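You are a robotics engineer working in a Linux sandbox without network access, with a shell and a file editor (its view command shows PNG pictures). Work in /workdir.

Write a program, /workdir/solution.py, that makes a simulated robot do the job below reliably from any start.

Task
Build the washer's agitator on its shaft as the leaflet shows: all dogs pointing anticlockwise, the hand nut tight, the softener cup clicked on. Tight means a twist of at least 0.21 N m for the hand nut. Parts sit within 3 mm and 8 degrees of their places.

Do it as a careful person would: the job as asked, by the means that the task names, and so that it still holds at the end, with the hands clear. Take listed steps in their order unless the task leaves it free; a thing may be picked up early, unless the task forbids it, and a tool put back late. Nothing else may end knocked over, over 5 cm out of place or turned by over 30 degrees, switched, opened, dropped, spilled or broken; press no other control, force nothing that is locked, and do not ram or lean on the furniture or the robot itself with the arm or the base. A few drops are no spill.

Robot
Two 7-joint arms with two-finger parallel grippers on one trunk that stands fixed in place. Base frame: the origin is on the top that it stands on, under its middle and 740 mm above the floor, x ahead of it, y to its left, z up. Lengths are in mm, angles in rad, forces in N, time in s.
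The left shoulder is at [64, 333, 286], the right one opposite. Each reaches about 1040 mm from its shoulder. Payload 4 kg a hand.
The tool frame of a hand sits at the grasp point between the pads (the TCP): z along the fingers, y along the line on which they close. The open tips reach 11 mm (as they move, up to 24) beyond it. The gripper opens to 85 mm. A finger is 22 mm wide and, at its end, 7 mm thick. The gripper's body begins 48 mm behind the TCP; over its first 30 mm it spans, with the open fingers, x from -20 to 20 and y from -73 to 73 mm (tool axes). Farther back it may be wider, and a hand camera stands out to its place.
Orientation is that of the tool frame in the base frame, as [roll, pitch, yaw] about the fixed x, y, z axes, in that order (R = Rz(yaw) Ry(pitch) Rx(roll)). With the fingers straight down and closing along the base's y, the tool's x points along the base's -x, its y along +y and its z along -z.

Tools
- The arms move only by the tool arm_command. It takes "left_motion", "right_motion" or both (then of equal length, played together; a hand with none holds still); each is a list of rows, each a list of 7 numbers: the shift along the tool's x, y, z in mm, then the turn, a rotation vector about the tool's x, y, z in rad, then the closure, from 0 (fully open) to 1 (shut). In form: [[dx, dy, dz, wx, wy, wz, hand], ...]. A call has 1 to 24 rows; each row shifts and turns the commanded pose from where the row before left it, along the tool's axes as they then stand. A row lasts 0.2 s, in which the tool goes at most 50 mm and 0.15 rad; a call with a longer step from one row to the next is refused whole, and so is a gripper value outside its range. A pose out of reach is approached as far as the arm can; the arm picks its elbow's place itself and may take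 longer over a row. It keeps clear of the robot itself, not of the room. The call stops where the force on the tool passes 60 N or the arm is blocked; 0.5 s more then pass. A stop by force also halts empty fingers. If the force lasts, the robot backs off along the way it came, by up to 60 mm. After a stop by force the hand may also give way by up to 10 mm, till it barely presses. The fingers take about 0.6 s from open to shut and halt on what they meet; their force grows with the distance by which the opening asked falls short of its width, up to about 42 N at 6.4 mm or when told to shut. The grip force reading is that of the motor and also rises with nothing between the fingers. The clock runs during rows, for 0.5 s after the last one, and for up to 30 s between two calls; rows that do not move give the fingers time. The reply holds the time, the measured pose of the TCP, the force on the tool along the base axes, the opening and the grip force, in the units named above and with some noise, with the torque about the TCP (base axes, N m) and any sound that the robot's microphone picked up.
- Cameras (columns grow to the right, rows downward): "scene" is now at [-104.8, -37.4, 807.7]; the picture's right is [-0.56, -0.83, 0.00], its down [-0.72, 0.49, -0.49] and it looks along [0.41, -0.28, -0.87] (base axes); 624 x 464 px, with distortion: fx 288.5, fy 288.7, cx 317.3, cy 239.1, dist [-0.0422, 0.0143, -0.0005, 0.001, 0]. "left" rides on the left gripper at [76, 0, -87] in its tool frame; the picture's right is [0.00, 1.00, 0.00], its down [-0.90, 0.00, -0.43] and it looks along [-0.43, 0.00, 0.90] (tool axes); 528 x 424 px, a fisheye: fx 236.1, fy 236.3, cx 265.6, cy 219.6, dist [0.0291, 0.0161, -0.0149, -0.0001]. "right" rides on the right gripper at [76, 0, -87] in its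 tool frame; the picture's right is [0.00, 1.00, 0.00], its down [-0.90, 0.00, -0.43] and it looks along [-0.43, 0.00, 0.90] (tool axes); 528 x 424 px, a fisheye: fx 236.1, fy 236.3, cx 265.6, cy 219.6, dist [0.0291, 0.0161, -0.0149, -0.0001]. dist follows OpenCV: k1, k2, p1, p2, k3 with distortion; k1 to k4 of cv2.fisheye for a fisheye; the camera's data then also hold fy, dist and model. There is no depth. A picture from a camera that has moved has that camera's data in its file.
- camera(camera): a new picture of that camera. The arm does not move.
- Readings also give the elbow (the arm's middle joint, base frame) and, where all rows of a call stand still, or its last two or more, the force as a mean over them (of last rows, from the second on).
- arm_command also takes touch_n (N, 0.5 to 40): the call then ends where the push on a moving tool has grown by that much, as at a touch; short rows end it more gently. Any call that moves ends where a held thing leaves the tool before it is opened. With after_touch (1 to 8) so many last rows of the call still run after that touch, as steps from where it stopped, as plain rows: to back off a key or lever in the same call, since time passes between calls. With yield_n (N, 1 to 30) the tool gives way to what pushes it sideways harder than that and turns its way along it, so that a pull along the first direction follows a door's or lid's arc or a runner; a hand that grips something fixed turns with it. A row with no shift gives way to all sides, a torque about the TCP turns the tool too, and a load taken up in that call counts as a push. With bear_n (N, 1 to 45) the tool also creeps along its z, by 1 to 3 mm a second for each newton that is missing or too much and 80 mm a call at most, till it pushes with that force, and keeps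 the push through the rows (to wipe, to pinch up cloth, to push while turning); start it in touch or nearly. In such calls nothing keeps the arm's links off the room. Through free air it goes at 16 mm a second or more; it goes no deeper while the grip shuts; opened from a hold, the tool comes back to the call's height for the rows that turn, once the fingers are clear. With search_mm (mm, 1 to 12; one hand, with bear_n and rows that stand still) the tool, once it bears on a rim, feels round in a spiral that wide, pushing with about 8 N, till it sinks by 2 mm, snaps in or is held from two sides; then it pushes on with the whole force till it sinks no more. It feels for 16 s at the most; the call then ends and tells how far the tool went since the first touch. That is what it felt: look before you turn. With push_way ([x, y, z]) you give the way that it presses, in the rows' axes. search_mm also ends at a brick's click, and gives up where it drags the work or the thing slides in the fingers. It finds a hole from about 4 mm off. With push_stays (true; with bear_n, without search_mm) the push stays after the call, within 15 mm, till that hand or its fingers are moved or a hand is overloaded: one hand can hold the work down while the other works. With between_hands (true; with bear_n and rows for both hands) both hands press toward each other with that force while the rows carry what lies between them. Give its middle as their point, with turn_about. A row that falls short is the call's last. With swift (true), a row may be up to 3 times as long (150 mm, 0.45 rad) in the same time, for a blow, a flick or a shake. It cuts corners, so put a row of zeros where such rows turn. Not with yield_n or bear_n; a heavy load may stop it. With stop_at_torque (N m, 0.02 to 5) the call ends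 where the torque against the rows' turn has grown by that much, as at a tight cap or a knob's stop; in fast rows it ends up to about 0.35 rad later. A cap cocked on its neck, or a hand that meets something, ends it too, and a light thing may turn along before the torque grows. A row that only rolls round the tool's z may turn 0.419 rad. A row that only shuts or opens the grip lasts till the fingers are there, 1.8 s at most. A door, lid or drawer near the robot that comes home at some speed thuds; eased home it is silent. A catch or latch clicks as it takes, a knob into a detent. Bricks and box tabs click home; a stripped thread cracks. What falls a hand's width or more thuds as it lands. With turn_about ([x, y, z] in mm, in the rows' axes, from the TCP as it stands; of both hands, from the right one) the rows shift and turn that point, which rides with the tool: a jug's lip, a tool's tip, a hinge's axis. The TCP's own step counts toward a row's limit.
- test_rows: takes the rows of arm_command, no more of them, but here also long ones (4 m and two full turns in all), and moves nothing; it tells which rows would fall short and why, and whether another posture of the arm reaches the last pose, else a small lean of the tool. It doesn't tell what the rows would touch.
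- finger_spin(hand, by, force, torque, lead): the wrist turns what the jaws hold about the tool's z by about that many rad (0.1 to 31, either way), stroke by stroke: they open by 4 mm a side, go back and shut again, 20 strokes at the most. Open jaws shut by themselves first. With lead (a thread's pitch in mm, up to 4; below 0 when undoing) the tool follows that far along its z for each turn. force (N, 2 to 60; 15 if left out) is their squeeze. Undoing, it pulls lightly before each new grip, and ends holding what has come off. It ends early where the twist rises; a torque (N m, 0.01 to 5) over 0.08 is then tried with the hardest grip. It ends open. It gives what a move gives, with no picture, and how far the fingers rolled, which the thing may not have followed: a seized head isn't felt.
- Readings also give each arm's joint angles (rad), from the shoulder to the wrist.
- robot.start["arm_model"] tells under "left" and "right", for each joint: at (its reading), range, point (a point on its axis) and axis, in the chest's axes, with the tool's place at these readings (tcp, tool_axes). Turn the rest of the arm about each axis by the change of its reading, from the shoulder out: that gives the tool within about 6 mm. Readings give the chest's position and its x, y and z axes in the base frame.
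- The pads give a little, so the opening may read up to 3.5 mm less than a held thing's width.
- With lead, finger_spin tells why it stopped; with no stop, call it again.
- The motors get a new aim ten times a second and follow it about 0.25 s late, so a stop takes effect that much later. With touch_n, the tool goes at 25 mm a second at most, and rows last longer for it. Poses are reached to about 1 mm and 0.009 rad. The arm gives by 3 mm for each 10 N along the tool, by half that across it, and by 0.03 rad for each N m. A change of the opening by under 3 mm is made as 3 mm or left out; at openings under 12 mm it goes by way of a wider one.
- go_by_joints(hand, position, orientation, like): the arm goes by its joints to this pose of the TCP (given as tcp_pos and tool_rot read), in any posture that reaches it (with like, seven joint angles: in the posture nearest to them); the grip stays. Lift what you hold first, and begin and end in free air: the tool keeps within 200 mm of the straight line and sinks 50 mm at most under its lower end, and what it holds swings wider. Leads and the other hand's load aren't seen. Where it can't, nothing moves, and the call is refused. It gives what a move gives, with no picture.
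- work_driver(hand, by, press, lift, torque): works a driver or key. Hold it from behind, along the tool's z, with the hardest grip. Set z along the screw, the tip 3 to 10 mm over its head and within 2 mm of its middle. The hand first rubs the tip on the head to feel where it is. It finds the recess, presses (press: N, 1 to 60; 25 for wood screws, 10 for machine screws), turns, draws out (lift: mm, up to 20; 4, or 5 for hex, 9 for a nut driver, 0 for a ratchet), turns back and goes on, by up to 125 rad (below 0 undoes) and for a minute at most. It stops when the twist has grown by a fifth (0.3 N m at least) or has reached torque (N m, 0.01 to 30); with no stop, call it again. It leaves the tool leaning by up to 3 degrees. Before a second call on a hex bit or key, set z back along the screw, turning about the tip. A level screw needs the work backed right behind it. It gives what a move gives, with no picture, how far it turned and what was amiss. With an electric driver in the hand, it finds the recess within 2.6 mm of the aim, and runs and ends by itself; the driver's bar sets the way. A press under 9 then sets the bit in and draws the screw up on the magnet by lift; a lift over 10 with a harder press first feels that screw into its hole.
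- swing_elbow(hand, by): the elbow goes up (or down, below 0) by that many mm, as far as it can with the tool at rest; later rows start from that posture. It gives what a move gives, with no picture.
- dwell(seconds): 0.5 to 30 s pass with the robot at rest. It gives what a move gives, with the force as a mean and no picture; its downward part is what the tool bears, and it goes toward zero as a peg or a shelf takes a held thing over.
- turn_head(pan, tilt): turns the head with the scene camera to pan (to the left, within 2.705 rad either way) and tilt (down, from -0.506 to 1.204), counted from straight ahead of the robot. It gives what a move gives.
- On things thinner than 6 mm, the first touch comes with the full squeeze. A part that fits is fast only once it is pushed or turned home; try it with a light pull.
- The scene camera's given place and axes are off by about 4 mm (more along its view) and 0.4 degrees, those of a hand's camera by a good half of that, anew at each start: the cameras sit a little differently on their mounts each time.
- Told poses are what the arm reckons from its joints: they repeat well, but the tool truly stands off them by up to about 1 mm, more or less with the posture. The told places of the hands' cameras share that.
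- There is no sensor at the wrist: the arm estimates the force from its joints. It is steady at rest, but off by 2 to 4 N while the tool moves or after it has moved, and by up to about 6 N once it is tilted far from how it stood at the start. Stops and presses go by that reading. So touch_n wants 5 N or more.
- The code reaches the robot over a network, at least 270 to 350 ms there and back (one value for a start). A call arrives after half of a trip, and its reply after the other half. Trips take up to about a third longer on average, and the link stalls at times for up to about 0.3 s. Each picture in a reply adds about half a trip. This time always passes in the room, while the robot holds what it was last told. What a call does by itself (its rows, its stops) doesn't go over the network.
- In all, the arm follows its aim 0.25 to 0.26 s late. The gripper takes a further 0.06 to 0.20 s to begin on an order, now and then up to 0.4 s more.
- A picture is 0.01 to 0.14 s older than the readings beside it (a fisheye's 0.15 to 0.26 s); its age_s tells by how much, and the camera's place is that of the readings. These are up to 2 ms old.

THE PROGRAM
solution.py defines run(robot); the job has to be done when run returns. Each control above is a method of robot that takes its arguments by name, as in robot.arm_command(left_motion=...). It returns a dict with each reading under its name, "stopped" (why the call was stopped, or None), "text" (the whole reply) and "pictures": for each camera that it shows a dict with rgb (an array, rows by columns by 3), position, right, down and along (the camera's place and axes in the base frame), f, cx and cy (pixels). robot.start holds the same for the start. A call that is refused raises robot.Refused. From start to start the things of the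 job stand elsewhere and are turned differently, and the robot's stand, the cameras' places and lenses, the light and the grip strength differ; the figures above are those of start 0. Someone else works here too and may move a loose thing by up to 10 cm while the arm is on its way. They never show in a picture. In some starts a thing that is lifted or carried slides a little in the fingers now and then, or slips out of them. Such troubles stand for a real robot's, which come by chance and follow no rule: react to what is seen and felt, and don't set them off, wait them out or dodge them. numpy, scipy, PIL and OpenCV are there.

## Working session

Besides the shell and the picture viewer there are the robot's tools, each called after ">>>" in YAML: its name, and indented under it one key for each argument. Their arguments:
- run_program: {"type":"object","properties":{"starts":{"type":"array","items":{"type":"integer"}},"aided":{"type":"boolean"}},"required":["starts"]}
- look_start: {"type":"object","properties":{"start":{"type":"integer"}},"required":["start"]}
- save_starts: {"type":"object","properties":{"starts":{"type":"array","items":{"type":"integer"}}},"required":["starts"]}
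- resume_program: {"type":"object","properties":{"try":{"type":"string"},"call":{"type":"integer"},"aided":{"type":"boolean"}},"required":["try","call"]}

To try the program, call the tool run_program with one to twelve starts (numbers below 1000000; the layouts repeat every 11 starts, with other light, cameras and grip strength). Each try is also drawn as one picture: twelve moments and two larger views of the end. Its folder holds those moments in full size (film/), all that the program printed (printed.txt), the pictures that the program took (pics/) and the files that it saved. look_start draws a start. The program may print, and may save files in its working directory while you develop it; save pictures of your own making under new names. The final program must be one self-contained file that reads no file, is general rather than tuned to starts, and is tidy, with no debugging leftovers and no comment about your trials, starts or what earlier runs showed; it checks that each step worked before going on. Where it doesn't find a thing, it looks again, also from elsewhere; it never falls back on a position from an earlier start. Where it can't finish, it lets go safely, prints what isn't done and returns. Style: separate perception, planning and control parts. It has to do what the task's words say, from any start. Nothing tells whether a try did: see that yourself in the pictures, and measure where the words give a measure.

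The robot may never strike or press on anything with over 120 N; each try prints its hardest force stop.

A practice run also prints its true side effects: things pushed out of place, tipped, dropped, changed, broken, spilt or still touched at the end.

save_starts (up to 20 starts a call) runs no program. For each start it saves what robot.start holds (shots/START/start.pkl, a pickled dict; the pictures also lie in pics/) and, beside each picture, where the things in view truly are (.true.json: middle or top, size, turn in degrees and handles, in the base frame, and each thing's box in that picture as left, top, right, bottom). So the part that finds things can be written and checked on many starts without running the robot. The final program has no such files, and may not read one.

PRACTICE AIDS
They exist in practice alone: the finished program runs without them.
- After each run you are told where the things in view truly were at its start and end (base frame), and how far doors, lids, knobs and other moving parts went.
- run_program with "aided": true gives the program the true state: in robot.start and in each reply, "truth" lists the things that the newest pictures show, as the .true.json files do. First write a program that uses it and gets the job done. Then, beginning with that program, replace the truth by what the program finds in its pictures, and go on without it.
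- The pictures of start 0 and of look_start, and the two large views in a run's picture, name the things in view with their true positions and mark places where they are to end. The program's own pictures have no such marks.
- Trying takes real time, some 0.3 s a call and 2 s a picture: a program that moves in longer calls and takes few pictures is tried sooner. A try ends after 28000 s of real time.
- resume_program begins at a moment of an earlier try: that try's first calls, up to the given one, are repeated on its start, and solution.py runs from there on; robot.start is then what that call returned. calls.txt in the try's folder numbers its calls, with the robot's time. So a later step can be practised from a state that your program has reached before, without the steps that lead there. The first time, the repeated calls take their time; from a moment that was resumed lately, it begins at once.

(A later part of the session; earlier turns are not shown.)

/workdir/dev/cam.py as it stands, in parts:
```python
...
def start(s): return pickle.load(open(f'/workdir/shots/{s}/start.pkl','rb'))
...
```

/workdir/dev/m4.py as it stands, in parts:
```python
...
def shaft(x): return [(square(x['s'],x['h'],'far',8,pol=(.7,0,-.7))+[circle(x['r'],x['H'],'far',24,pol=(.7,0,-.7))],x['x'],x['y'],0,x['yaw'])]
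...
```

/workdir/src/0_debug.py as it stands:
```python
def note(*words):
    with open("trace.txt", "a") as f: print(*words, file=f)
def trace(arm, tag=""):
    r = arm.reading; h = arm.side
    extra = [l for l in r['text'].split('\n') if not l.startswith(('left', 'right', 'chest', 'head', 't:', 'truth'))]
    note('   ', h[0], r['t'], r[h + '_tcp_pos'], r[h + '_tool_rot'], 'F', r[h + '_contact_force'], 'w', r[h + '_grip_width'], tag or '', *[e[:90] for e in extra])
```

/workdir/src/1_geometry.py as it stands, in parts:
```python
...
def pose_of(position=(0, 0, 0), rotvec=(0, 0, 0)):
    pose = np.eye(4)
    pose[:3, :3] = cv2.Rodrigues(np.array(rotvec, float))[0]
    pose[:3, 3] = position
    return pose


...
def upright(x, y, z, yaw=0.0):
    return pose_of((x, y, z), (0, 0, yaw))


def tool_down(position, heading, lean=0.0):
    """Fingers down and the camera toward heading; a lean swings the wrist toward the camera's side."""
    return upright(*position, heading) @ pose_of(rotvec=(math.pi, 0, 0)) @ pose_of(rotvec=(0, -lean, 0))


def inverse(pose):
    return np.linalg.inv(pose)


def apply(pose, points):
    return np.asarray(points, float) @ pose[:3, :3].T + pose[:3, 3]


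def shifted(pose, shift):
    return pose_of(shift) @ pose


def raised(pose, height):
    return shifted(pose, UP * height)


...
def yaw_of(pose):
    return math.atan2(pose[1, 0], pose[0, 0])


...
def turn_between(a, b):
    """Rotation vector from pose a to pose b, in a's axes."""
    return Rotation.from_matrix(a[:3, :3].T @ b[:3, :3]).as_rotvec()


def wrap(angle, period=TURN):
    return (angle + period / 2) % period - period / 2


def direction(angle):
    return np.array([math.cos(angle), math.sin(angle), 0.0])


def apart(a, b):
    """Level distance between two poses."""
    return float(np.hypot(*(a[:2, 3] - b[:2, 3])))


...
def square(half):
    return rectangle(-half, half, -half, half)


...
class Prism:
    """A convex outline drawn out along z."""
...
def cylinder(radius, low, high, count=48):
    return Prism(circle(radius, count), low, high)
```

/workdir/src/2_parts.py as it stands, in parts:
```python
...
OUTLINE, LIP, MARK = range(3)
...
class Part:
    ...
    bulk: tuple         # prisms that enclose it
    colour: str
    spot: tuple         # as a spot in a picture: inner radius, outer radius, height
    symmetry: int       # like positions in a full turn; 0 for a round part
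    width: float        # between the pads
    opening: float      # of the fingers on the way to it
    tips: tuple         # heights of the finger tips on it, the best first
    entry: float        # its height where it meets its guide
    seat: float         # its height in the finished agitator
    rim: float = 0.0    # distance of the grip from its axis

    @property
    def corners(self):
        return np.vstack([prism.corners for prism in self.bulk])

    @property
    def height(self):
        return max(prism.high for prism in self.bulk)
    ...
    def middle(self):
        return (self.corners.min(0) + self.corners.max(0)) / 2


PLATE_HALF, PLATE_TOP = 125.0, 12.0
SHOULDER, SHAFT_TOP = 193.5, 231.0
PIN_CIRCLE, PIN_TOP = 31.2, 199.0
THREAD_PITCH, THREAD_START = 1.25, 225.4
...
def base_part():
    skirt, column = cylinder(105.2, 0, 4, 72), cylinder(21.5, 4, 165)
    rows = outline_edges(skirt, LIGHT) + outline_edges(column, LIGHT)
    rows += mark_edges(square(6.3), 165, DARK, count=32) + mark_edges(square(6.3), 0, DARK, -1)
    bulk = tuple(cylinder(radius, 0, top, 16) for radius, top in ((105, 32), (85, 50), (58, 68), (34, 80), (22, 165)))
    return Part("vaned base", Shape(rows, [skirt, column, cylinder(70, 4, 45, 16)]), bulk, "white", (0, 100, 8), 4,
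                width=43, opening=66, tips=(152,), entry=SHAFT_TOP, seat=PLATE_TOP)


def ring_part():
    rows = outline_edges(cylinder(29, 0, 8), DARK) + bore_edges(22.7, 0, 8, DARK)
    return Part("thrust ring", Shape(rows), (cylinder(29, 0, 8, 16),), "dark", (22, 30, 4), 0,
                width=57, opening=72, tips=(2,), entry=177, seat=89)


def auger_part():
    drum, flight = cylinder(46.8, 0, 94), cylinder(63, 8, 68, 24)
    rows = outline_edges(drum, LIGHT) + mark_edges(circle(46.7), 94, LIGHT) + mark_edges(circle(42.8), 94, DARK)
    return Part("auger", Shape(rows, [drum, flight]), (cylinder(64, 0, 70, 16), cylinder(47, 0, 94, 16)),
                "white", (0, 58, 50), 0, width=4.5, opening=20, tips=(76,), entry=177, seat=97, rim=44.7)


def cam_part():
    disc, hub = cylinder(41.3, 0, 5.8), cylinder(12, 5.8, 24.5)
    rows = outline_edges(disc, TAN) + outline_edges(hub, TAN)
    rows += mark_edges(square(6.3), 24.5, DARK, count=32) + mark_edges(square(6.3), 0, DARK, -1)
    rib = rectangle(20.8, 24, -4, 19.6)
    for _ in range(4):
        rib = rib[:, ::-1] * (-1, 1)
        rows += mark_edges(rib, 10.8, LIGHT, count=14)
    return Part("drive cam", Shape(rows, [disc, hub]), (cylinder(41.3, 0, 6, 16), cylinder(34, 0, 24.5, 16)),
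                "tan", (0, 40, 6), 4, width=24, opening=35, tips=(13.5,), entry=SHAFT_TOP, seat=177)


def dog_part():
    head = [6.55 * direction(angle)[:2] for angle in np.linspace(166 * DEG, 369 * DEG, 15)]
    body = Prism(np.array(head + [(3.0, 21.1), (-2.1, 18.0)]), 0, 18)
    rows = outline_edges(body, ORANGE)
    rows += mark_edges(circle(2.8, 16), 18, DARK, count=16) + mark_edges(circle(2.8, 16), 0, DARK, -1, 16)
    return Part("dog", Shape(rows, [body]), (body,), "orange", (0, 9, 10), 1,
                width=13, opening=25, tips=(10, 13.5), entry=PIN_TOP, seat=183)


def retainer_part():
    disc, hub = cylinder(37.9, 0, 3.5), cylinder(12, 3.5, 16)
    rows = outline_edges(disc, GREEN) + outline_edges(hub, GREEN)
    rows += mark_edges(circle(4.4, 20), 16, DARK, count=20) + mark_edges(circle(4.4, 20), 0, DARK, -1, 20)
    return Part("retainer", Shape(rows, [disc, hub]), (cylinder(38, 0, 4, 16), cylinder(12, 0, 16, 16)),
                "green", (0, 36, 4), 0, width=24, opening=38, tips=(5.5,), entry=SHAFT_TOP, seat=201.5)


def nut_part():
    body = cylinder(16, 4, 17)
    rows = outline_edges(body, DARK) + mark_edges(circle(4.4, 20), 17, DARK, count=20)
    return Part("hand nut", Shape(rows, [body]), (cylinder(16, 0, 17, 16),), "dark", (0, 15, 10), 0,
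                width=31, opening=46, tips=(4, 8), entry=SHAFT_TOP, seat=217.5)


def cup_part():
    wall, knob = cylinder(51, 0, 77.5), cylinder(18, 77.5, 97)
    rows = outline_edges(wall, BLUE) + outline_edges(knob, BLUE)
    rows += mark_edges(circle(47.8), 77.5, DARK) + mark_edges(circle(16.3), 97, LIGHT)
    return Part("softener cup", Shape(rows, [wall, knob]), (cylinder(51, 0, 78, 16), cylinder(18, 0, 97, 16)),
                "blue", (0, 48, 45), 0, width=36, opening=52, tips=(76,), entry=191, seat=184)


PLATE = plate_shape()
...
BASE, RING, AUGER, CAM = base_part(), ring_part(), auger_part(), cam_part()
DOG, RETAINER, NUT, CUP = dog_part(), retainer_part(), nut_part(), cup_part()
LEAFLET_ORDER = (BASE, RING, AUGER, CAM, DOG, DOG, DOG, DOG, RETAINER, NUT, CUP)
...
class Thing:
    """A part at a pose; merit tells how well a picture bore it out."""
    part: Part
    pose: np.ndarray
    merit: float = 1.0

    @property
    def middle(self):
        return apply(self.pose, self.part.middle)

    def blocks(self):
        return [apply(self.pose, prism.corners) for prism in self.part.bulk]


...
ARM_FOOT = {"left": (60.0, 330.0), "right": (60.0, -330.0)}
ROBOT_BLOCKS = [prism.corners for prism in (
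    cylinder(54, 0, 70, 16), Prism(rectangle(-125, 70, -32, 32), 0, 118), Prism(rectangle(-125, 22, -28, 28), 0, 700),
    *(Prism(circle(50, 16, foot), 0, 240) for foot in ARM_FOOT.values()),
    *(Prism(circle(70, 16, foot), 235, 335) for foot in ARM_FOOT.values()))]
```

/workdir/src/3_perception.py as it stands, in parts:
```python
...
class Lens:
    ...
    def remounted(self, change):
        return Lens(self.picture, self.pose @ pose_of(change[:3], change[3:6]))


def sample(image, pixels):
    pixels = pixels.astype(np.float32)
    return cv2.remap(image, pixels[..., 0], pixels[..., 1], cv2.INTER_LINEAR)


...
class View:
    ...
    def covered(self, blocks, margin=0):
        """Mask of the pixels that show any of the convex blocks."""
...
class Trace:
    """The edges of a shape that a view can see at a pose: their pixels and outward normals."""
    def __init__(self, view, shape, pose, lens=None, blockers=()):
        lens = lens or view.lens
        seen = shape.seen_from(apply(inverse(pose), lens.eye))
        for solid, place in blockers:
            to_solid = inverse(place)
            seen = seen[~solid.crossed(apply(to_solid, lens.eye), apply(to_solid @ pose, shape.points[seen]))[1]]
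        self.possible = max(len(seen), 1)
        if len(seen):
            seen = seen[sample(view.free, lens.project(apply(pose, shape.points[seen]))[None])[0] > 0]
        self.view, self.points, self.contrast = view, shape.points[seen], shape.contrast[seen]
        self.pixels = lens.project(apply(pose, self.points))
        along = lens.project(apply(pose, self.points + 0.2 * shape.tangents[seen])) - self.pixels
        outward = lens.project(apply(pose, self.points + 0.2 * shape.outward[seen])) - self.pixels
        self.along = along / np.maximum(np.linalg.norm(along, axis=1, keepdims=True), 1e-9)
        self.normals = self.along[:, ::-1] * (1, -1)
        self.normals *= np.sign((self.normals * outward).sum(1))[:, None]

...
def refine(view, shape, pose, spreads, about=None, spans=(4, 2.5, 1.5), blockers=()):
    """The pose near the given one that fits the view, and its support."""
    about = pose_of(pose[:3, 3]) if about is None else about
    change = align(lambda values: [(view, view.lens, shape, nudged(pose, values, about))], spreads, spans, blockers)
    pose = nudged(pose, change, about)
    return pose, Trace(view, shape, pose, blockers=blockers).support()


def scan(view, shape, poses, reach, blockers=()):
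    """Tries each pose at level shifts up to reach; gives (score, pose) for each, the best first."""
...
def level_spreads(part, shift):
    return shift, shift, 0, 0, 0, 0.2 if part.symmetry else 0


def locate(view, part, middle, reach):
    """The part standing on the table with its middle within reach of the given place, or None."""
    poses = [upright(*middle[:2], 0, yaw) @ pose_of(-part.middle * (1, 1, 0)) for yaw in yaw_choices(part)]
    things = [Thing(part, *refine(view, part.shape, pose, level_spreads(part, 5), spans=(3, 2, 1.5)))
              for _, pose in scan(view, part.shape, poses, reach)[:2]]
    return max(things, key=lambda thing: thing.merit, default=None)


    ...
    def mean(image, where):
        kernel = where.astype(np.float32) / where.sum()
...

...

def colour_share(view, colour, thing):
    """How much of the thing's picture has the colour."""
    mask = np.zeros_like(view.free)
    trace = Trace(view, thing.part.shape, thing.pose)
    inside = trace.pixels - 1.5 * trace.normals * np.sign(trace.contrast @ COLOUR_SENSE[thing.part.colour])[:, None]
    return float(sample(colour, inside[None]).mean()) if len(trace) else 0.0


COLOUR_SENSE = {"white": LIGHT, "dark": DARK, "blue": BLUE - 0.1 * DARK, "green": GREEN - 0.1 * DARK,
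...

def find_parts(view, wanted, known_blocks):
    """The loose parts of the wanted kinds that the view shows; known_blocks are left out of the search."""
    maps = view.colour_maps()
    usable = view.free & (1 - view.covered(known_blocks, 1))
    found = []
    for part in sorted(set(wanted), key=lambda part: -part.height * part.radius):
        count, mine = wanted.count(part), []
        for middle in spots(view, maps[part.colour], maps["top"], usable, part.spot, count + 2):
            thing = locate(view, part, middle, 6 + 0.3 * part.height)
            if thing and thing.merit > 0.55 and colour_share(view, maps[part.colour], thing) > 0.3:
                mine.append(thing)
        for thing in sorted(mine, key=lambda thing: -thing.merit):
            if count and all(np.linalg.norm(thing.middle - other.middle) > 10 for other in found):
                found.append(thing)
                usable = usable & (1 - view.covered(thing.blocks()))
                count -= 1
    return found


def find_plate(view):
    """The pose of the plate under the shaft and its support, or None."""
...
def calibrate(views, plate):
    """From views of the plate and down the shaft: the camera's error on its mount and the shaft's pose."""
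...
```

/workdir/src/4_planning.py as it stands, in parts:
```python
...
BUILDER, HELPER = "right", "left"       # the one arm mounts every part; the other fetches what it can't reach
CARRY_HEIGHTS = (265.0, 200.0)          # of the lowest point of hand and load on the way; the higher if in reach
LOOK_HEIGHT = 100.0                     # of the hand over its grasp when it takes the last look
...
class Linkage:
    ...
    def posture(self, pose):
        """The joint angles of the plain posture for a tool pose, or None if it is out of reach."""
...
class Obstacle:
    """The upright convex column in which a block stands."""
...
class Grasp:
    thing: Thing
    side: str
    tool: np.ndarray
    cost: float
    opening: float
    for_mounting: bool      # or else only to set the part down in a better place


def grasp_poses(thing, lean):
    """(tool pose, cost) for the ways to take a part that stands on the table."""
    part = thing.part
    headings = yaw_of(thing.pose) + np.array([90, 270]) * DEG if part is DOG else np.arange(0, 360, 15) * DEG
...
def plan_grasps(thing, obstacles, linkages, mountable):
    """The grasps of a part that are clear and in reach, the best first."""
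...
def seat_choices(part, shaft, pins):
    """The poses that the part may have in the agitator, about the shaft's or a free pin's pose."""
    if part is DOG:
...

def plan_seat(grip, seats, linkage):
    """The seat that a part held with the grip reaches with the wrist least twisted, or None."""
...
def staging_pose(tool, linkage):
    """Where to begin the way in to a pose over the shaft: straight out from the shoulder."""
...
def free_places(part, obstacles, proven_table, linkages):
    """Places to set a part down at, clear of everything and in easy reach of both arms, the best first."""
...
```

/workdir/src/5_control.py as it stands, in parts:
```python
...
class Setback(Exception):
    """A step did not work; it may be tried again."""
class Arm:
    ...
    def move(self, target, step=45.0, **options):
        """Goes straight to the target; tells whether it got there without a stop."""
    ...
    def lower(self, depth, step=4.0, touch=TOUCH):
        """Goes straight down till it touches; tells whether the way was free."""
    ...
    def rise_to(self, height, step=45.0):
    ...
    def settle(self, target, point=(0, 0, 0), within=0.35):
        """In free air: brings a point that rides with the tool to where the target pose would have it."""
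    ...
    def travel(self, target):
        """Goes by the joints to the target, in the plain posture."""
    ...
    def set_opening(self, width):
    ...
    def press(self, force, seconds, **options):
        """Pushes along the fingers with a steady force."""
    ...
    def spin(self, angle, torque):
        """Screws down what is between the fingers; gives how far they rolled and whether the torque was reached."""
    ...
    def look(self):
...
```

View /workdir/tmp/a.png

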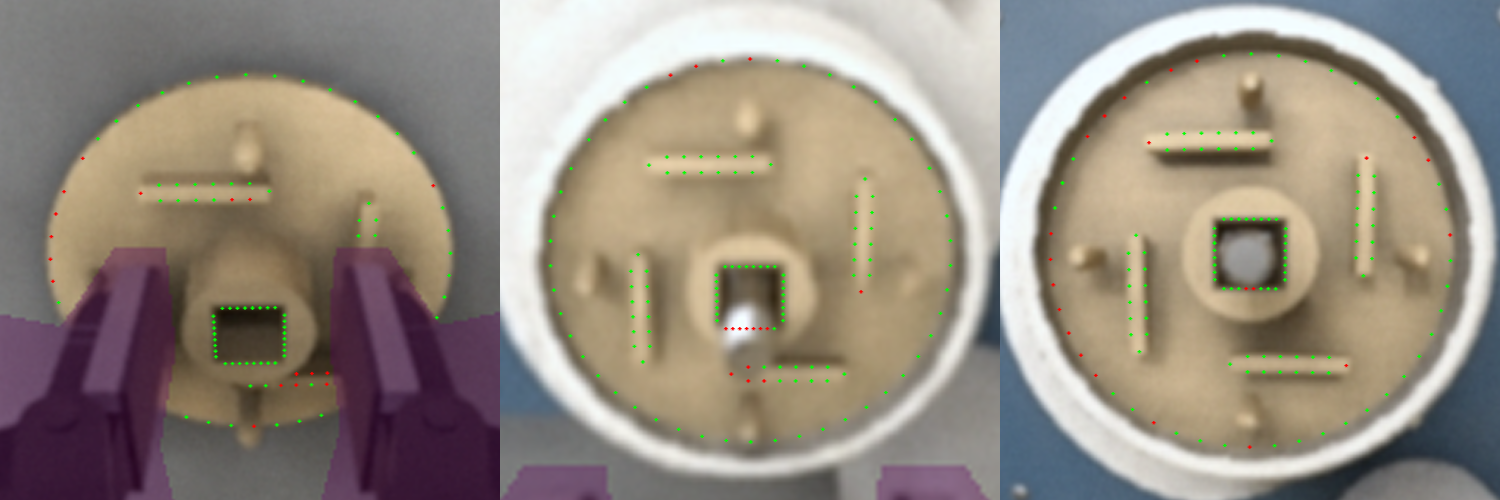

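```bash
cd /workdir; python3 - <<'E'
p='src/3_perception.py'; s=open(p).read()
old=s[s.index("def colour_share"):s.index("def find_parts")]
new='''def colour_share(view, colour, thing):
    """How much of the colour the picture has just inside the thing's outline."""
    trace = Trace(view, thing.part.shape, thing.pose)
    inside = (trace.pixels - 1.5 * trace.normals)[trace.rule != MARK]
    return float(sample(colour, inside[None]).mean()) if len(inside) else 0.0


'''
s=s.replace(old,new)
s=s.replace("""        self.view, self.points, self.contrast = view, shape.points[seen], shape.contrast[seen]
""","""        self.view, self.points, self.contrast, self.rule = view, shape.points[seen], shape.contrast[seen], shape.rule[seen]
""")
s+='''

def fit_on_table(view, thing, reach):
    """A closer fit of a part that should stand near where it was seen, or None if it does not."""
    part = thing.part
    fits = [Thing(part, *refine(view, part.shape, thing.pose, level_spreads(part, 3)))]
    if fits[0].merit < 0.85:
        fits.append(locate(view, part, thing.middle, reach))
    best = max(filter(None, fits), key=lambda fit: fit.merit)
    return best if best.merit > 0.5 else None


def fit_in_hand(view, part, grip):
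    """The pose in the tool frame of a held part that may have slid along the pads, and its support."""
    pose, support = refine(view, part.shape, view.tool @ grip, (4, 0.3, 4, 0.01, 0.12, 0.02), about=view.tool,
                           spans=(6, 4, 2.5, 1.5))
    return inverse(view.tool) @ pose, support


def fit_on_shaft(view, part, seat, mounted):
    """The part as it sits at its seat or has stuck above it."""
    blockers = [(solid, thing.pose) for thing in mounted for solid in thing.part.shape.solids]
    poses = [raised(seat, height) for height in np.arange(0, part.entry - part.seat + 3, 3.0)]
    spreads = 0.7, 0.7, 3, 0, 0, 0.1 if part.symmetry else 0
    fits = [Thing(part, *refine(view, part.shape, pose, spreads, spans=(3, 2, 1.5), blockers=blockers))
            for pose in [seat] + [pose for _, pose in scan(view, part.shape, poses, 1.0, blockers)[:2]]]
    return max(fits, key=lambda fit: fit.merit)


class Bench:
    """What is known of the table: the shaft, the loose parts and the mounted ones."""

    def __init__(self):
        self.shaft = None
        self.loose, self.mounted = [], []
        self.places_seen = []

    @property
    def due(self):
        return list(LEAFLET_ORDER[len(self.mounted):])

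    @property
    def missing(self):
        sure = [thing.part for thing in self.loose if thing.merit > 0.7]
        return [part for part in set(self.due) if sure.count(part) < self.due.count(part)]

    def standing_blocks(self):
        blocks = ROBOT_BLOCKS + [apply(self.shaft, cylinder(9, 0, SHAFT_TOP, 8).corners)]
        return blocks + [block for thing in self.mounted for block in thing.blocks()]

    def blocks(self, but=None):
        plate = apply(self.shaft, Prism(square(PLATE_HALF), 0, PLATE_TOP).corners)
        loose = [block for thing in self.loose if thing is not but for block in thing.blocks()]
        return self.standing_blocks() + [plate] + loose

    def gone(self, view, thing):
        """Whether the view has a free sight of the thing's place and does not show it there."""
        trace = Trace(view, thing.part.shape, thing.pose)
        if len(trace) < 0.7 * trace.possible:
            return False
        hidden = view.covered([block for block in self.blocks(but=thing) if block[:, 2].max() > PLATE_TOP])
        return sample(hidden, trace.pixels[None]).mean() < 0.3 and not fit_on_table(view, thing, 10)

    def update(self, view):
        """Takes in the loose parts that the view shows and forgets those that have gone."""
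        for thing in find_parts(view, self.due, self.standing_blocks()):
            thing.seen_from = float(np.linalg.norm(thing.middle - view.lens.eye))
            rivals = [other for other in self.loose if np.linalg.norm((other.middle - thing.middle)[:2]) < 14]
            if all(thing.credit > other.credit or self.gone(view, other) for other in rivals):
                self.loose = [other for other in self.loose if other not in rivals] + [thing]
                self.places_seen += [thing.middle] * (thing.merit > 0.8)
        self.loose = [thing for thing in self.loose if not self.gone(view, thing)]
'''
open(p,'w').write(s)
p='src/2_parts.py'; s=open(p).read()
s=s.replace('''    merit: float = 1.0

''','''    merit: float = 1.0
    seen_from: float = 0.0      # the camera's distance

    @property
    def credit(self):
        return self.merit - self.seen_from / 1000

''')
s=s.replace("""    seat: float         # its height in the finished agitator
""","""    guided: float       # the height from which it may be let go
    seat: float         # its height in the finished agitator
""")
s=s.replace("entry=SHAFT_TOP, seat=PLATE_TOP","entry=SHAFT_TOP, guided=17, seat=PLATE_TOP")
s=s.replace("entry=177, seat=89","entry=177, guided=171, seat=89")
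s=s.replace("entry=177, seat=97","entry=177, guided=103, seat=97")
s=s.replace("entry=SHAFT_TOP, seat=177","entry=SHAFT_TOP, guided=189, seat=177")
s=s.replace("entry=PIN_TOP, seat=183","entry=PIN_TOP, guided=191, seat=183")
s=s.replace("entry=SHAFT_TOP, seat=201.5","entry=SHAFT_TOP, guided=222, seat=201.5")
s=s.replace("entry=SHAFT_TOP, seat=217.5","entry=SHAFT_TOP, guided=227.5, seat=217.5")
s=s.replace("entry=191, seat=184","entry=191, guided=188, seat=184")
open(p,'w').write(s)
E
cat > src/6_job.py <<'E'


# ======================================================================================================
# The job
# ======================================================================================================

TRIES = 6
NUT_TORQUE = 0.45
PARKING = {"left": tool_down((300, 600, 400), 45 * DEG), "right": tool_down((330, -580, 420), -45 * DEG)}
LOOKOUTS = [tool_down(position, heading * DEG) for position, heading in (
    ((250, -200, 400), 15), ((200, 80, 400), 20), ((210, -540, 400), -20))]
MORE_LOOKOUTS = [tool_down(position, heading * DEG) for position, heading in (
    ((330, -400, 380), -10), ((340, -60, 380), 45), ((230, 130, 380), 90), ((130, -60, 400), 110),
    ((120, -560, 420), -70))]
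# Shifts and turns with which a part that has stuck is tried again.
JIGGLES = [(0, 0, 0)] + [(*radius * direction(k * 2.4)[:2], (-1) ** k * radius * 2.5 * DEG)
                         for k, radius in enumerate(0.5 * np.sqrt(np.arange(1, 19)))]


class Impossible(Exception):
    """The job cannot be finished."""


@dataclass(eq=False)
class Load:
    """A part in a hand: its pose in the tool frame, and how a picture showed it when it was taken."""
    arm: Arm
    part: Part
    grip: np.ndarray
    first_fit: np.ndarray

    @property
    def pose(self):
        return self.arm.pose @ self.grip

    @property
    def hang(self):
        """How far its lowest point is under the TCP."""
        return self.arm.pose[2, 3] - apply(self.pose, self.part.corners)[:, 2].min()

    def tool_for(self, pose):
        return pose @ inverse(self.grip)

    def check_held(self):
        if self.arm.width < 0.5 * self.part.width:
            raise Setback(f"the {self.part.name} is not in the hand")


class Job:
    def __init__(self, robot):
        self.robot = robot
        self.arms = {side: Arm(robot, side) for side in (BUILDER, HELPER)}
        self.builder = self.arms[BUILDER]
        self.linkages = {side: arm.linkage for side, arm in self.arms.items()}
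        self.bench = Bench()
        self.load = None
        self.failed_grasps = []

    # ---- finding things

    def survey(self):
        """Finds the shaft and the parts, and measures how the builder's camera sits."""
        self.arms[HELPER].travel(PARKING[HELPER])
        arm, views, plate = self.builder, [], None
        arm.set_opening(85)
        for lookout in LOOKOUTS + MORE_LOOKOUTS:
            if plate is None or len(views) < len(LOOKOUTS):
                arm.travel(lookout)
                views.append(arm.look())
                found = find_plate(views[-1]) if plate is None else None
                plate = found[0] if found and found[1] > 0.6 else plate
        if plate is None:
            raise Impossible("the shaft's plate was not found")
        if min(apart(plate, upright(*foot, 0)) for foot in ARM_FOOT.values()) < BASE.radius + 40:
            raise Impossible("an arm's foot stands where the vaned base has to go")
        bearing = arm.linkage.bearing(plate[:3, 3])
        arm.travel(staging_pose(tool_down(plate[:3, 3] + UP * 300, bearing), arm.linkage))
        close_views = []
        for turn, back in ((-75, 76), (-75, 0), (0, 0), (75, 0), (75, 76)):
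            heading = bearing + turn * DEG
            arm.go(tool_down(plate[:3, 3] + UP * 260 - back * direction(heading), heading))
            close_views.append(arm.look())
        arm.go(staging_pose(tool_down(plate[:3, 3] + UP * 300, bearing), arm.linkage))
        arm.mount, self.bench.shaft, support = calibrate(views + close_views, plate)
        note("calibration", arm.mount.round(4), self.bench.shaft[:2, 3].round(2), round(yaw_of(self.bench.shaft) / DEG, 2), round(support, 2))
        if support < 0.5:
            raise Impossible("the shaft could not be measured")
        for view in views:
            view.lens = view.lens.remounted(arm.mount)
            self.bench.update(view)
        self.search(self.bench.due, MORE_LOOKOUTS)

    def search(self, parts, lookouts):
        """Looks from one place after another while any of the parts is missing."""
        for lookout in lookouts:
            if set(parts) & set(self.bench.missing):
                self.builder.travel(lookout)
                self.bench.update(self.builder.look())
        note("map", [(t.part.name, t.middle[:2].round().tolist(), round(t.merit, 2)) for t in self.bench.loose])

    # ---- taking parts

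    def free_pins(self):
        cam = next(thing for thing in self.bench.mounted if thing.part is CAM).pose
        pins = [upright(*cam[:2, 3], 0, yaw_of(cam) + k * TURN / 4) @ pose_of((PIN_CIRCLE, 0, 0)) for k in range(4)]
        return [pin for pin in pins if all(apart(pin, thing.pose) > 10 for thing in self.bench.mounted)]

    def seat_for(self, part, grip):
        seats = seat_choices(part, self.bench.shaft, self.free_pins() if part is DOG else ())
        return plan_seat(grip, seats, self.builder.linkage)

    def grasp_for(self, thing):
        obstacles = [Obstacle(block) for block in self.bench.blocks(but=thing)]
        grasps = plan_grasps(thing, obstacles, self.linkages, lambda grip: self.seat_for(thing.part, grip) is not None)
        return next((grasp for grasp in grasps if not any(grasp.like(failed) for failed in self.failed_grasps)), None)

    def choose_grasp(self, part):
        self.search([part], LOOKOUTS + MORE_LOOKOUTS)
        things = [thing for thing in self.bench.loose if thing.part is part]
        if not things:
            raise Setback(f"the {part.name} was not found")
        grasps = list(filter(None, map(self.grasp_for, things)))
        if not grasps:
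            self.failed_grasps.clear()
            raise Setback(f"no way was found to take the {part.name}")
        return min(grasps, key=lambda grasp: grasp.cost + 100 * max(0.75 - grasp.thing.merit, 0))

    def approach(self, part):
        """Brings a hand over a part; gives the grasp as planned from there."""
        for _ in range(TRIES):
            planned = self.choose_grasp(part)
            arm = self.arms[planned.side]
            note("approach", part.name, planned.side, planned.tool[:3, 3].round(1), round(yaw_of(planned.tool) / DEG), round(planned.cost, 1), planned.for_mounting)
            self.make_way_for(arm)
            self.failed_grasps.append(planned)
            overhead = arm.linkage.overhead(planned.tool, planned.tool[2, 3])
            arm.travel(overhead)
            arm.set_opening(planned.opening)
            arm.go(raised(planned.tool, LOOK_HEIGHT))
            self.failed_grasps.remove(planned)
            self.bench.update(arm.look())
            near = [thing for thing in self.bench.loose if thing.part is part and thing.seen_from < 400
                    and np.linalg.norm(thing.middle - planned.thing.middle) < 14]
            grasp = self.grasp_for(near[0]) if near else None
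            if grasp and grasp.side == planned.side:
                if np.linalg.norm(turn_between(planned.tool, grasp.tool)) > 0.3:
                    arm.go(overhead)
                    arm.travel(arm.linkage.overhead(grasp.tool, grasp.tool[2, 3]))
                return grasp
            note("not there", [(t.part.name, t.middle[:2].round().tolist(), round(t.merit, 2)) for t in self.bench.loose])
            arm.go(overhead)
        raise Setback(f"the {part.name} was not where it had been seen")

    def make_way_for(self, arm):
        for other in self.arms.values():
            if other is not arm and apart(other.aim, PARKING[other.side]) > 10:
                other.rise_to(CARRY_HEIGHTS[0] + 30)
                other.travel(PARKING[other.side])

    def pick(self, part):
        """Takes a part and lifts it; tells whether it is held so that it can be mounted."""
        grasp = self.approach(part)
        arm, thing = self.arms[grasp.side], grasp.thing
        self.failed_grasps.append(grasp)
        arm.set_opening(grasp.opening)
        above = raised(grasp.tool, part.height - part.tips[0] + 12)
        arm.go(raised(grasp.tool, arm.aim[2, 3] - grasp.tool[2, 3]))
        arm.move(above, 12, touch_n=TOUCH)
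        arm.settle(above, within=0.6)
        if not arm.lower(above[2, 3] - grasp.tool[2, 3]) and arm.pose[2, 3] > grasp.tool[2, 3] + 2:
            raise Setback(f"the fingers met something on the way to the {part.name}")
        arm.set_opening(0)
        if abs(arm.width - part.width) > 4:
            raise Setback(f"the fingers did not close on the {part.name}")
        view = arm.look()
        held = fit_on_table(view, thing, 8)
        if not held:
            raise Setback(f"the {part.name} is not seen between the fingers")
        grip = inverse(view.tool) @ held.pose
        self.load = Load(arm, part, grip, fit_in_hand(view, part, grip)[0])
        note("grip", part.name, grip[:3, 3].round(2), round(yaw_of(grip) / DEG, 1), round(held.merit, 2), "moved", (held.pose - thing.pose)[:2, 3].round(2))
        self.bench.loose.remove(thing)
        self.failed_grasps.remove(grasp)
        arm.go(raised(arm.aim, 20), 10)
        self.load.check_held()
        arm.go(arm.linkage.overhead(arm.aim, self.load.hang), 30)
        self.load.check_held()
        return grasp.for_mounting

    def recheck_grip(self):
        """Looks at the load and allows for any slide in the fingers."""
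        load = self.load
        load.check_held()
        fit, support = fit_in_hand(load.arm.look(), load.part, load.grip)
        slide = fit @ inverse(load.first_fit)
        moved = np.linalg.norm((slide @ load.grip - load.grip)[:2, 3])
        note("recheck", (slide @ load.grip - load.grip)[:3, 3].round(2), (turn_between(np.eye(4), slide) / DEG).round(1), round(support, 2))
        if support > 0.5 and (moved > 0.8 or np.linalg.norm(turn_between(np.eye(4), slide)) > 3 * DEG):
            load.grip, load.first_fit = slide @ load.grip, fit

    def set_down(self):
        """Puts the load on a free piece of the table."""
        load, arm = self.load, self.load.arm
        obstacles = [Obstacle(block) for block in self.bench.blocks()]
        table = Obstacle(np.vstack(self.bench.places_seen + [apply(self.bench.shaft, PLATE.points)]))
        for place in free_places(load.part, obstacles, table, self.linkages):
            turn = arm.linkage.bearing(place) - yaw_of(load.tool_for(np.eye(4)))
            tool = load.tool_for(upright(*place, turn))
            overhead = arm.linkage.overhead(tool, tool[2, 3])
            if overhead is not None and arm.linkage.posture(tool) is not None:
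                break
        else:
            raise Impossible("there is no free place on the table")
        note("set down", place)
        arm.travel(overhead)
        arm.go(raised(tool, 30), 30)
        load.check_held()
        arm.lower(33, 3)
        self.bench.loose.append(Thing(load.part, upright(*place, turn), seen_from=1000))
        self.let_go(load.part.opening)
        arm.go(overhead)

    def let_go(self, opening):
        self.load.arm.set_opening(opening)
        self.load = None

    # ---- mounting parts

    def carry_to_shaft(self):
        """Brings the load over its place; gives its seat."""
        load, arm = self.load, self.builder
        seat = self.seat_for(load.part, load.grip)
        high = load.tool_for(raised(seat, CARRY_HEIGHTS[0] - seat[2, 3]))
        arm.travel(staging_pose(high, arm.linkage))
        load.check_held()
        arm.go(high, 30)
        self.recheck_grip()
        return seat

    def slide_on(self, seat):
        """Lowers the load onto its guide, shifting it a little wherever it sticks."""
        load, arm, part = self.load, self.builder, self.load.part
        lowest = max(part.seat - 2, SHAFT_TOP - 45 - (load.tool_for(seat) - seat)[2, 3])
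        height = part.entry + 4
        for dx, dy, turn in JIGGLES:
            above = load.tool_for(shifted(seat, (dx, dy, height - seat[2, 3])) @ upright(0, 0, 0, turn * (part.symmetry == 4)))
            arm.go(above, 15)
            arm.settle(above, load.grip[:3, 3])
            load.check_held()
            arm.lower(height - lowest, 4, 12)
            height = load.pose[2, 3]
            note("lowered", part.name, (load.pose - seat)[:3, 3].round(1), round(height, 1))
            if height < part.guided:
                return
            height += 3
            arm.rise_to(arm.aim[2, 3] + 3)
        raise Setback(f"the {part.name} would not go on")

    def tighten(self, seat):
        """Screws the nut down from the thread's start."""
        arm, grip, rolled = self.builder, self.load.grip, 0.0
        arm.press(5, 0.6)
        self.load = None
        while rolled < 90:
            angle, tight = arm.spin(14, NUT_TORQUE)
            rolled += angle
            height = max(THREAD_START - rolled / TURN * THREAD_PITCH, NUT.seat)
            arm.go(raised(seat, height - NUT.seat) @ inverse(grip))
            if tight:
                return
        raise Setback("the hand nut did not come tight")

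    def click_on(self):
        """Presses the cup home and tries it with a light pull."""
        arm = self.builder
        for force in (22, 35):
            arm.press(force, 1.6)
            if not arm.move(raised(arm.aim, 6), 1, touch_n=TOUCH):
                return
            arm.lower(8)
        raise Setback("the softener cup did not click on")

    def confirm(self, part, seat):
        """Looks whether the part sits where it should."""
        arm = self.builder
        arm.rise_to(max(arm.aim[2, 3] + 45, SHAFT_TOP + 45), 20)
        thing = fit_on_shaft(arm.look(), part, seat, self.bench.mounted)
        note("confirm", part.name, (thing.pose - seat)[:3, 3].round(1), round(wrap(yaw_of(thing.pose) - yaw_of(seat)) / DEG, 1), round(thing.merit, 2))
        self.bench.mounted.append(thing)

    def add(self, part):
        while not self.pick(part):
            self.set_down()
        seat = self.carry_to_shaft()
        self.slide_on(seat)
        if part is NUT:
            self.tighten(seat)
        else:
            if part is CUP:
                self.click_on()
            self.let_go(part.width + (5 if part is DOG else 10))
        self.confirm(part, seat)
        self.leave_shaft()

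    def leave_shaft(self):
        arm = self.builder
        arm.rise_to(CARRY_HEIGHTS[0] + 30)
        arm.go(staging_pose(arm.aim, arm.linkage))

    # ---- the whole

    def recover(self):
        """Gets the hands empty and up after a setback."""
        if self.load and self.load.arm.width > 0.5 * self.load.part.width:
            self.load.arm.rise_to(CARRY_HEIGHTS[0] + self.load.hang, 15)
            self.load.arm.go(staging_pose(self.load.arm.aim, self.load.arm.linkage))
            self.set_down()
        self.load = None
        for arm in self.arms.values():
            if arm.closure == 1:
                arm.set_opening(arm.width + 12)
            arm.rise_to(CARRY_HEIGHTS[0] + 30, 20)

    def build(self):
        self.survey()
        for part in LEAFLET_ORDER:
            for _ in range(TRIES):
                try:
                    self.add(part)
                    break
                except Setback as setback:
                    print(f"Trying again: {setback}.")
                    note("SETBACK", setback)
                    self.recover()
            else:
                raise Impossible(f"the {part.name} could not be mounted")


def run(robot):
    job = Job(robot)
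    try:
        job.build()
        print("The agitator is built.")
    except (Impossible, Setback) as reason:
        print(f"Stopped: {reason}. Not mounted: {', '.join(part.name for part in job.bench.due)}.")
    job.builder.travel(PARKING[BUILDER])
E
python3 - <<'E'
p='/workdir/src/4_planning.py'; s=open(p).read()
s=s.replace('''    for_mounting: bool      # or else only to set the part down in a better place
''','''    for_mounting: bool      # or else only to set the part down in a better place

    def like(self, other):
        return (self.side == other.side and apart(self.thing.pose, other.thing.pose) < 3
                and np.linalg.norm(turn_between(self.tool, other.tool)) < 0.3)
''')
open(p,'w').write(s)
E
cat > dev/build.sh <<'E'
#!/bin/bash
# dev build: with trace notes
cd /workdir; cat src/1_*.py src/2_*.py src/3_*.py src/4_*.py src/5_*.py src/6_*.py > solution.py; printf '\n\n' >> solution.py; cat src/0_debug.py >> solution.py
python3 -c "import ast;ast.parse(open('/workdir/solution.py').read())" && python3 -m pyflakes solution.py 2>/dev/null; wc -l solution.py
E
chmod +x dev/build.sh; dev/build.sh
```

```text
1390 solution.py
```

>>> run_program:
  starts: [11]

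```text
start 11: the program ran to its end; ended at 21949 s after 10454 calls; force stops 1, the hardest at 60 N; side effects: none; picture: runs/021_start11/film.png
truly, at the start (base frame, mm): vaned base middle [171.0, -612.0, 83.0], turned 70.0 degrees; thrust ring middle [323.0, -409.0, 4.0], turned 33.0 degrees; spiral auger middle [165.0, -35.0, 47.0], turned 94.0 degrees; drive cam middle [321.0, -45.0, 12.0], turned 97.0 degrees; agitator dog middle [68.0, 118.0, 9.0], turned 15.0 degrees; agitator dog middle [386.0, -222.0, 9.0], turned -106.0 degrees; agitator dog middle [311.0, 223.0, 9.0], turned 51.0 degrees; agitator dog middle [416.0, -110.0, 9.0], turned -92.0 degrees; dog retainer middle [378.0, -551.0, 8.0], turned -159.0 degrees; hand nut middle [401.0, -276.0, 9.0], turned -53.0 degrees; softener cup middle [417.0, 99.0, 48.0], turned 148.0 degrees
truly, at the end (base frame, mm): vaned base middle [201.0, -249.0, 95.0], turned 180.0 degrees; spiral auger middle [201.0, -250.0, 144.0], turned 66.0 degrees; drive cam middle [201.0, -251.0, 189.0], turned 90.0 degrees; agitator dog middle [169.0, -258.0, 192.0], turned 177.0 degrees; dog retainer middle [200.0, -250.0, 210.0], turned -100.0 degrees; hand nut middle [200.0, -250.0, 231.0], turned -118.0 degrees; softener cup middle [417.0, 99.0, 48.0], turned 148.0 degrees
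Trying again: the arm did not get where it was sent.
Trying again: a pose was refused: it found no way there; nothing moved.
Trying again: the arm was stopped on its way.
Trying again: the hand nut was not where it had been seen.
Trying again: the hand nut was not where it had been seen.
Trying again: no way was found to take the hand nut.
Stopped: the hand nut could not be mounted. Not mounted: hand nut, softener cup.
```

```bash
cd /workdir/runs/021_start11; ls | head; ls pics | wc -l; grep -v '^    ' trace.txt | cut -c1-230 | head -75; echo ...; grep -v '^    ' trace.txt | cut -c1-230 | tail -50 | grep -v '^map'
```

```text
calls.txt
film
film.png
pics
printed.txt
solution.py
trace.txt
472
calibration [ 1.8070e-01  7.7150e-01  4.7225e+00 -2.5000e-03  3.9000e-03  5.0000e-04] [ 199.86 -251.1 ] 0.05 0.88
map [('dog', [387.0, -223.0], 1.0), ('dog', [67.0, 117.0], 1.0), ('vaned base', [171.0, -613.0], 1.0), ('retainer', [378.0, -552.0], 1.0), ('thrust ring', [323.0, -410.0], 0.98), ('auger', [164.0, -36.0], 0.74), ('softener cup', [
map [('dog', [387.0, -223.0], 1.0), ('dog', [67.0, 117.0], 1.0), ('vaned base', [171.0, -613.0], 1.0), ('retainer', [378.0, -552.0], 1.0), ('thrust ring', [323.0, -410.0], 0.98), ('auger', [164.0, -36.0], 0.74), ('softener cup', [
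approach vaned base right [ 170.9 -613.   174.3] -75 0.1 True
grip vaned base [ -0.84   0.68 174.2 ] -144.6 0.81 moved [-0.11  0.45]
recheck [-1.75  0.66 -0.62] [-0.1  0.1 -0. ] 0.76
lowered vaned base [0.1 0.1 0.4] 12.4
confirm vaned base [0.4 0.5 0.5] -0.9 0.83
map [('dog', [387.0, -223.0], 1.0), ('dog', [67.0, 117.0], 1.0), ('thrust ring', [323.0, -410.0], 0.98), ('auger', [164.0, -36.0], 0.74), ('softener cup', [416.0, 98.0], 0.99), ('drive cam', [321.0, -47.0], 0.85), ('dog', [415.0, 
approach thrust ring right [ 322.7 -410.3   21.8] -45 0.5 True
grip thrust ring [-0.07  1.33 21.71] -44.8 0.65 moved [-0.89 -0.37]
recheck [-1.16 -0.27 -0.45] [ 0.2 -0.2  0. ] 0.76
lowered thrust ring [-0.3  0.5 75.6] 164.6
confirm thrust ring [0.3 0.4 0.7] 0.0 0.97
map [('dog', [387.0, -223.0], 1.0), ('dog', [67.0, 117.0], 1.0), ('auger', [164.0, -36.0], 0.74), ('softener cup', [416.0, 98.0], 0.99), ('drive cam', [321.0, -47.0], 0.85), ('dog', [415.0, -112.0], 1.0), ('dog', [310.0, 222.0], 0
approach auger right [202.3 -58.8 100.4] 60 0.0 True
grip auger [ -1.21 -44.24  99.78] 60.0 0.82 moved [-0.34 -1.8 ]
recheck [0.46 0.01 0.57] [0.  0.1 0. ] 0.78
lowered auger [-0.3  0.4  0.1] 97.1
confirm auger [ 0.9 -0.4  0.1] 0.0 0.82
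map [('dog', [387.0, -223.0], 1.0), ('softener cup', [416.0, 98.0], 0.99), ('dog', [310.0, 222.0], 0.89), ('retainer', [378.0, -552.0], 1.0), ('hand nut', [401.0, -276.0], 1.0), ('drive cam', [322.0, -47.0], 0.96), ('dog', [417.0,
approach drive cam right [322.  -47.2  37.7] 45 0.0 True
grip drive cam [-0.78  0.93 37.9 ] 37.5 0.71 moved [-0.03 -0.5 ]
recheck [ 0.83  0.1  -0.58] [-0.1  0.3  0.3] 0.75
lowered drive cam [-0.5  0.3  0.6] 177.6
confirm drive cam [0.1 1.1 3.3] 0.8 0.86
map [('softener cup', [416.0, 98.0], 0.99), ('dog', [310.0, 222.0], 0.89), ('retainer', [378.0, -552.0], 1.0), ('hand nut', [401.0, -276.0], 1.0), ('dog', [386.0, -225.0], 0.99), ('dog', [65.0, 118.0], 0.97), ('dog', [416.0, -112.
approach dog right [ 67.2 110.9  34.5] 109 0.3 True
grip dog [-2.90e-01 -3.00e-02  3.53e+01] 91.3 0.62 moved [ 0.24 -0.09]
recheck [-2.92  0.84  2.85] [-0.7 -6.7  0.2] 0.8
lowered dog [ 0.6 -1.  11.7] 194.7
lowered dog [ 1.4 -0.8 11.6] 194.6
lowered dog [ 0.6 -0.  11.5] 194.5
lowered dog [ 1.1 -1.  11.3] 194.3
lowered dog [ 1.2  1.2 11.1] 194.1
lowered dog [ 0.4 -0.  10.8] 193.8
lowered dog [ 1.9 -0.8 10.8] 193.8
lowered dog [ 0.9  1.5 10.1] 193.1
lowered dog [ 0.6 -0.9 10.6] 193.6
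lowered dog [ 2.4  0.6 10.5] 193.5
lowered dog [-0.1  1.1 10.4] 193.4
lowered dog [ 1.4 -1.6 10.2] 193.2
lowered dog [1.4 1.6 9.3] 192.3
lowered dog [-0.7 -0.9 -0.6] 182.4
confirm dog [-0.  -0.9  0.6] 0.3 1.0
map [('softener cup', [416.0, 98.0], 0.99), ('retainer', [378.0, -552.0], 1.0), ('hand nut', [401.0, -276.0], 1.0), ('dog', [386.0, -225.0], 0.99), ('dog', [416.0, -112.0], 0.9), ('dog', [313.0, 222.0], 0.78)]
approach dog right [ 408.6 -111.6   34.5] -2 0.6 True
grip dog [-0.21  1.1  34.8 ] 89.4 0.69 moved [-0.21 -0.55]
recheck [ 2.03 -0.64 -2.93] [ 0.6  5.6 -0.7] 0.68
lowered dog [1.  0.8 3.1] 186.1
confirm dog [-0.2 -1.   0.4] 0.4 0.97
map [('softener cup', [416.0, 98.0], 0.99), ('retainer', [378.0, -552.0], 1.0), ('hand nut', [401.0, -276.0], 1.0), ('dog', [313.0, 222.0], 0.78), ('dog', [385.0, -224.0], 1.0)]
approach dog right [ 378.2 -221.6   34.5] -15 0.6 True
grip dog [-0.13  1.08 34.2 ] 89.4 0.65 moved [-0.36 -0.85]
recheck [-1.74 -0.84  2.72] [ 0.7 -1.6 -0.6] 0.62
lowered dog [-0.4  0.3 11.9] 194.9
lowered dog [-0.1  0.2 11.8] 194.8
lowered dog [-0.2  0.4 -1.6] 181.4
confirm dog [ 0.2 -0.5 -0.7] 0.1 0.95
map [('softener cup', [416.0, 98.0], 0.99), ('retainer', [378.0, -552.0], 1.0), ('dog', [313.0, 222.0], 0.78), ('hand nut', [400.0, -277.0], 1.0)]
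approach dog right [318.5 218.1  34.5] -34 1.7 True
grip dog [-1.09  0.87 34.1 ] -88.8 0.92 moved [-1.17 -0.2 ]
recheck [-0.44  0.23  0.24] [-0.2 -0.2 -0.1] 0.86
lowered dog [ 0.4  0.4 -0.4] 182.6
confirm dog [-0.1 -0.9 -1. ] 0.2 1.0
map [('retainer', [378.0, -552.0], 1.0), ('hand nut', [400.0, -277.0], 1.0), ('softener cup', [416.0, 97.0], 0.91)]
approach retainer right [ 378.1 -552.4   29.7] -30 0.1 True
grip retainer [-1.17  0.69 30.  ] -30.2 0.96 moved [-1.31  0.02]
recheck [-0.89  0.23  0.5 ] [-0.2 -0.3 -0. ] 0.87
lowered retainer [ 0.2  0.2 13.8] 215.3
confirm retainer [ 0.5  0.3 15.1] 0.0 0.93
map [('hand nut', [400.0, -277.0], 1.0), ('softener cup', [416.0, 97.0], 0.91)]
approach hand nut right [ 400.4 -276.8   27.7] 15 0.1 True
grip hand nut [-0.95  0.83 28.1 ] 15.2 0.98 moved [-0.42 -0.65]
recheck [-0.19  0.17  0.39] [-0.1  0.2 -0. ] 1.0
...
SETBACK the arm was stopped on its way
approach hand nut left [398.9 434.1  27.7] 15 30.0 False
not there [('softener cup', [416.0, 97.0], 0.91), ('hand nut', [360.0, 88.0], 0.58), ('hand nut', [34.0, 286.0], 0.67), ('hand nut', [-240.0, -329.0], 0.55)]
approach hand nut right [-236.  -335.6   30. ] 120 34.6 False
not there [('softener cup', [416.0, 97.0], 0.91), ('hand nut', [34.0, 286.0], 0.67), ('hand nut', [361.0, 85.0], 0.63)]
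approach hand nut left [398.9 430.   27.7] 15 30.0 False
not there [('softener cup', [416.0, 97.0], 0.91), ('hand nut', [34.0, 286.0], 0.67), ('hand nut', [361.0, 85.0], 0.63), ('hand nut', [14.0, -366.0], 0.64)]
approach hand nut left [398.6 430.4  27.7] 15 30.0 False
not there [('softener cup', [416.0, 97.0], 0.91), ('hand nut', [34.0, 286.0], 0.67), ('hand nut', [361.0, 85.0], 0.63), ('hand nut', [14.0, -366.0], 0.64)]
approach hand nut right [-235.9 -335.8   30. ] 120 34.6 False
not there [('softener cup', [416.0, 97.0], 0.91), ('hand nut', [34.0, 286.0], 0.67), ('hand nut', [361.0, 85.0], 0.63)]
approach hand nut right [-235.4 -336.5   30. ] 120 34.6 False
not there [('softener cup', [416.0, 97.0], 0.91), ('hand nut', [34.0, 286.0], 0.67), ('hand nut', [361.0, 85.0], 0.63)]
SETBACK the hand nut was not where it had been seen
approach hand nut right [-234.7 -336.5   30. ] 120 34.6 False
not there [('softener cup', [416.0, 97.0], 0.91), ('hand nut', [34.0, 286.0], 0.67), ('hand nut', [361.0, 85.0], 0.63)]
approach hand nut left [399.2 428.5  27.7] 15 30.0 False
not there [('softener cup', [416.0, 97.0], 0.91), ('hand nut', [34.0, 286.0], 0.67), ('hand nut', [361.0, 85.0], 0.63), ('hand nut', [-241.0, -329.0], 0.57), ('hand nut', [368.0, 134.0], 0.67)]
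approach hand nut left [399.2 432.   27.7] 15 30.0 False
not there [('softener cup', [416.0, 97.0], 0.91), ('hand nut', [34.0, 286.0], 0.67), ('hand nut', [361.0, 85.0], 0.63), ('hand nut', [-240.0, -328.0], 0.61)]
approach hand nut left [398.9 430.   27.7] 15 30.0 False
not there [('softener cup', [416.0, 97.0], 0.91), ('hand nut', [34.0, 286.0], 0.67), ('hand nut', [361.0, 85.0], 0.63), ('hand nut', [-240.0, -329.0], 0.59)]
approach hand nut right [-234.4 -336.3   30. ] 120 34.6 False
not there [('softener cup', [416.0, 97.0], 0.91), ('hand nut', [34.0, 286.0], 0.67), ('hand nut', [361.0, 85.0], 0.63)]
approach hand nut left [399.  431.9  27.7] 15 30.0 False
not there [('softener cup', [416.0, 97.0], 0.91), ('hand nut', [34.0, 286.0], 0.67), ('hand nut', [-239.0, -328.0], 0.58), ('hand nut', [361.0, 84.0], 0.63)]
SETBACK the hand nut was not where it had been seen
approach hand nut right [-234.3 -336.5   30. ] 120 34.6 False
not there [('softener cup', [416.0, 97.0], 0.91), ('hand nut', [34.0, 286.0], 0.67), ('hand nut', [361.0, 84.0], 0.63), ('hand nut', [18.0, 292.0], 0.61)]
approach hand nut left [399.  432.5  27.7] 15 30.0 False
not there [('softener cup', [416.0, 97.0], 0.91), ('hand nut', [34.0, 286.0], 0.67), ('hand nut', [361.0, 84.0], 0.63), ('hand nut', [18.0, 292.0], 0.61), ('hand nut', [-240.0, -329.0], 0.59), ('hand nut', [13.0, -367.0], 0.55), (
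approach hand nut left [398.5 430.6  27.7] 0 31.1 False
not there [('softener cup', [416.0, 97.0], 0.91), ('hand nut', [34.0, 286.0], 0.67), ('hand nut', [361.0, 84.0], 0.63), ('hand nut', [18.0, 292.0], 0.61), ('hand nut', [13.0, -367.0], 0.55), ('hand nut', [399.0, 431.0], 0.61), ('h
SETBACK no way was found to take the hand nut
```

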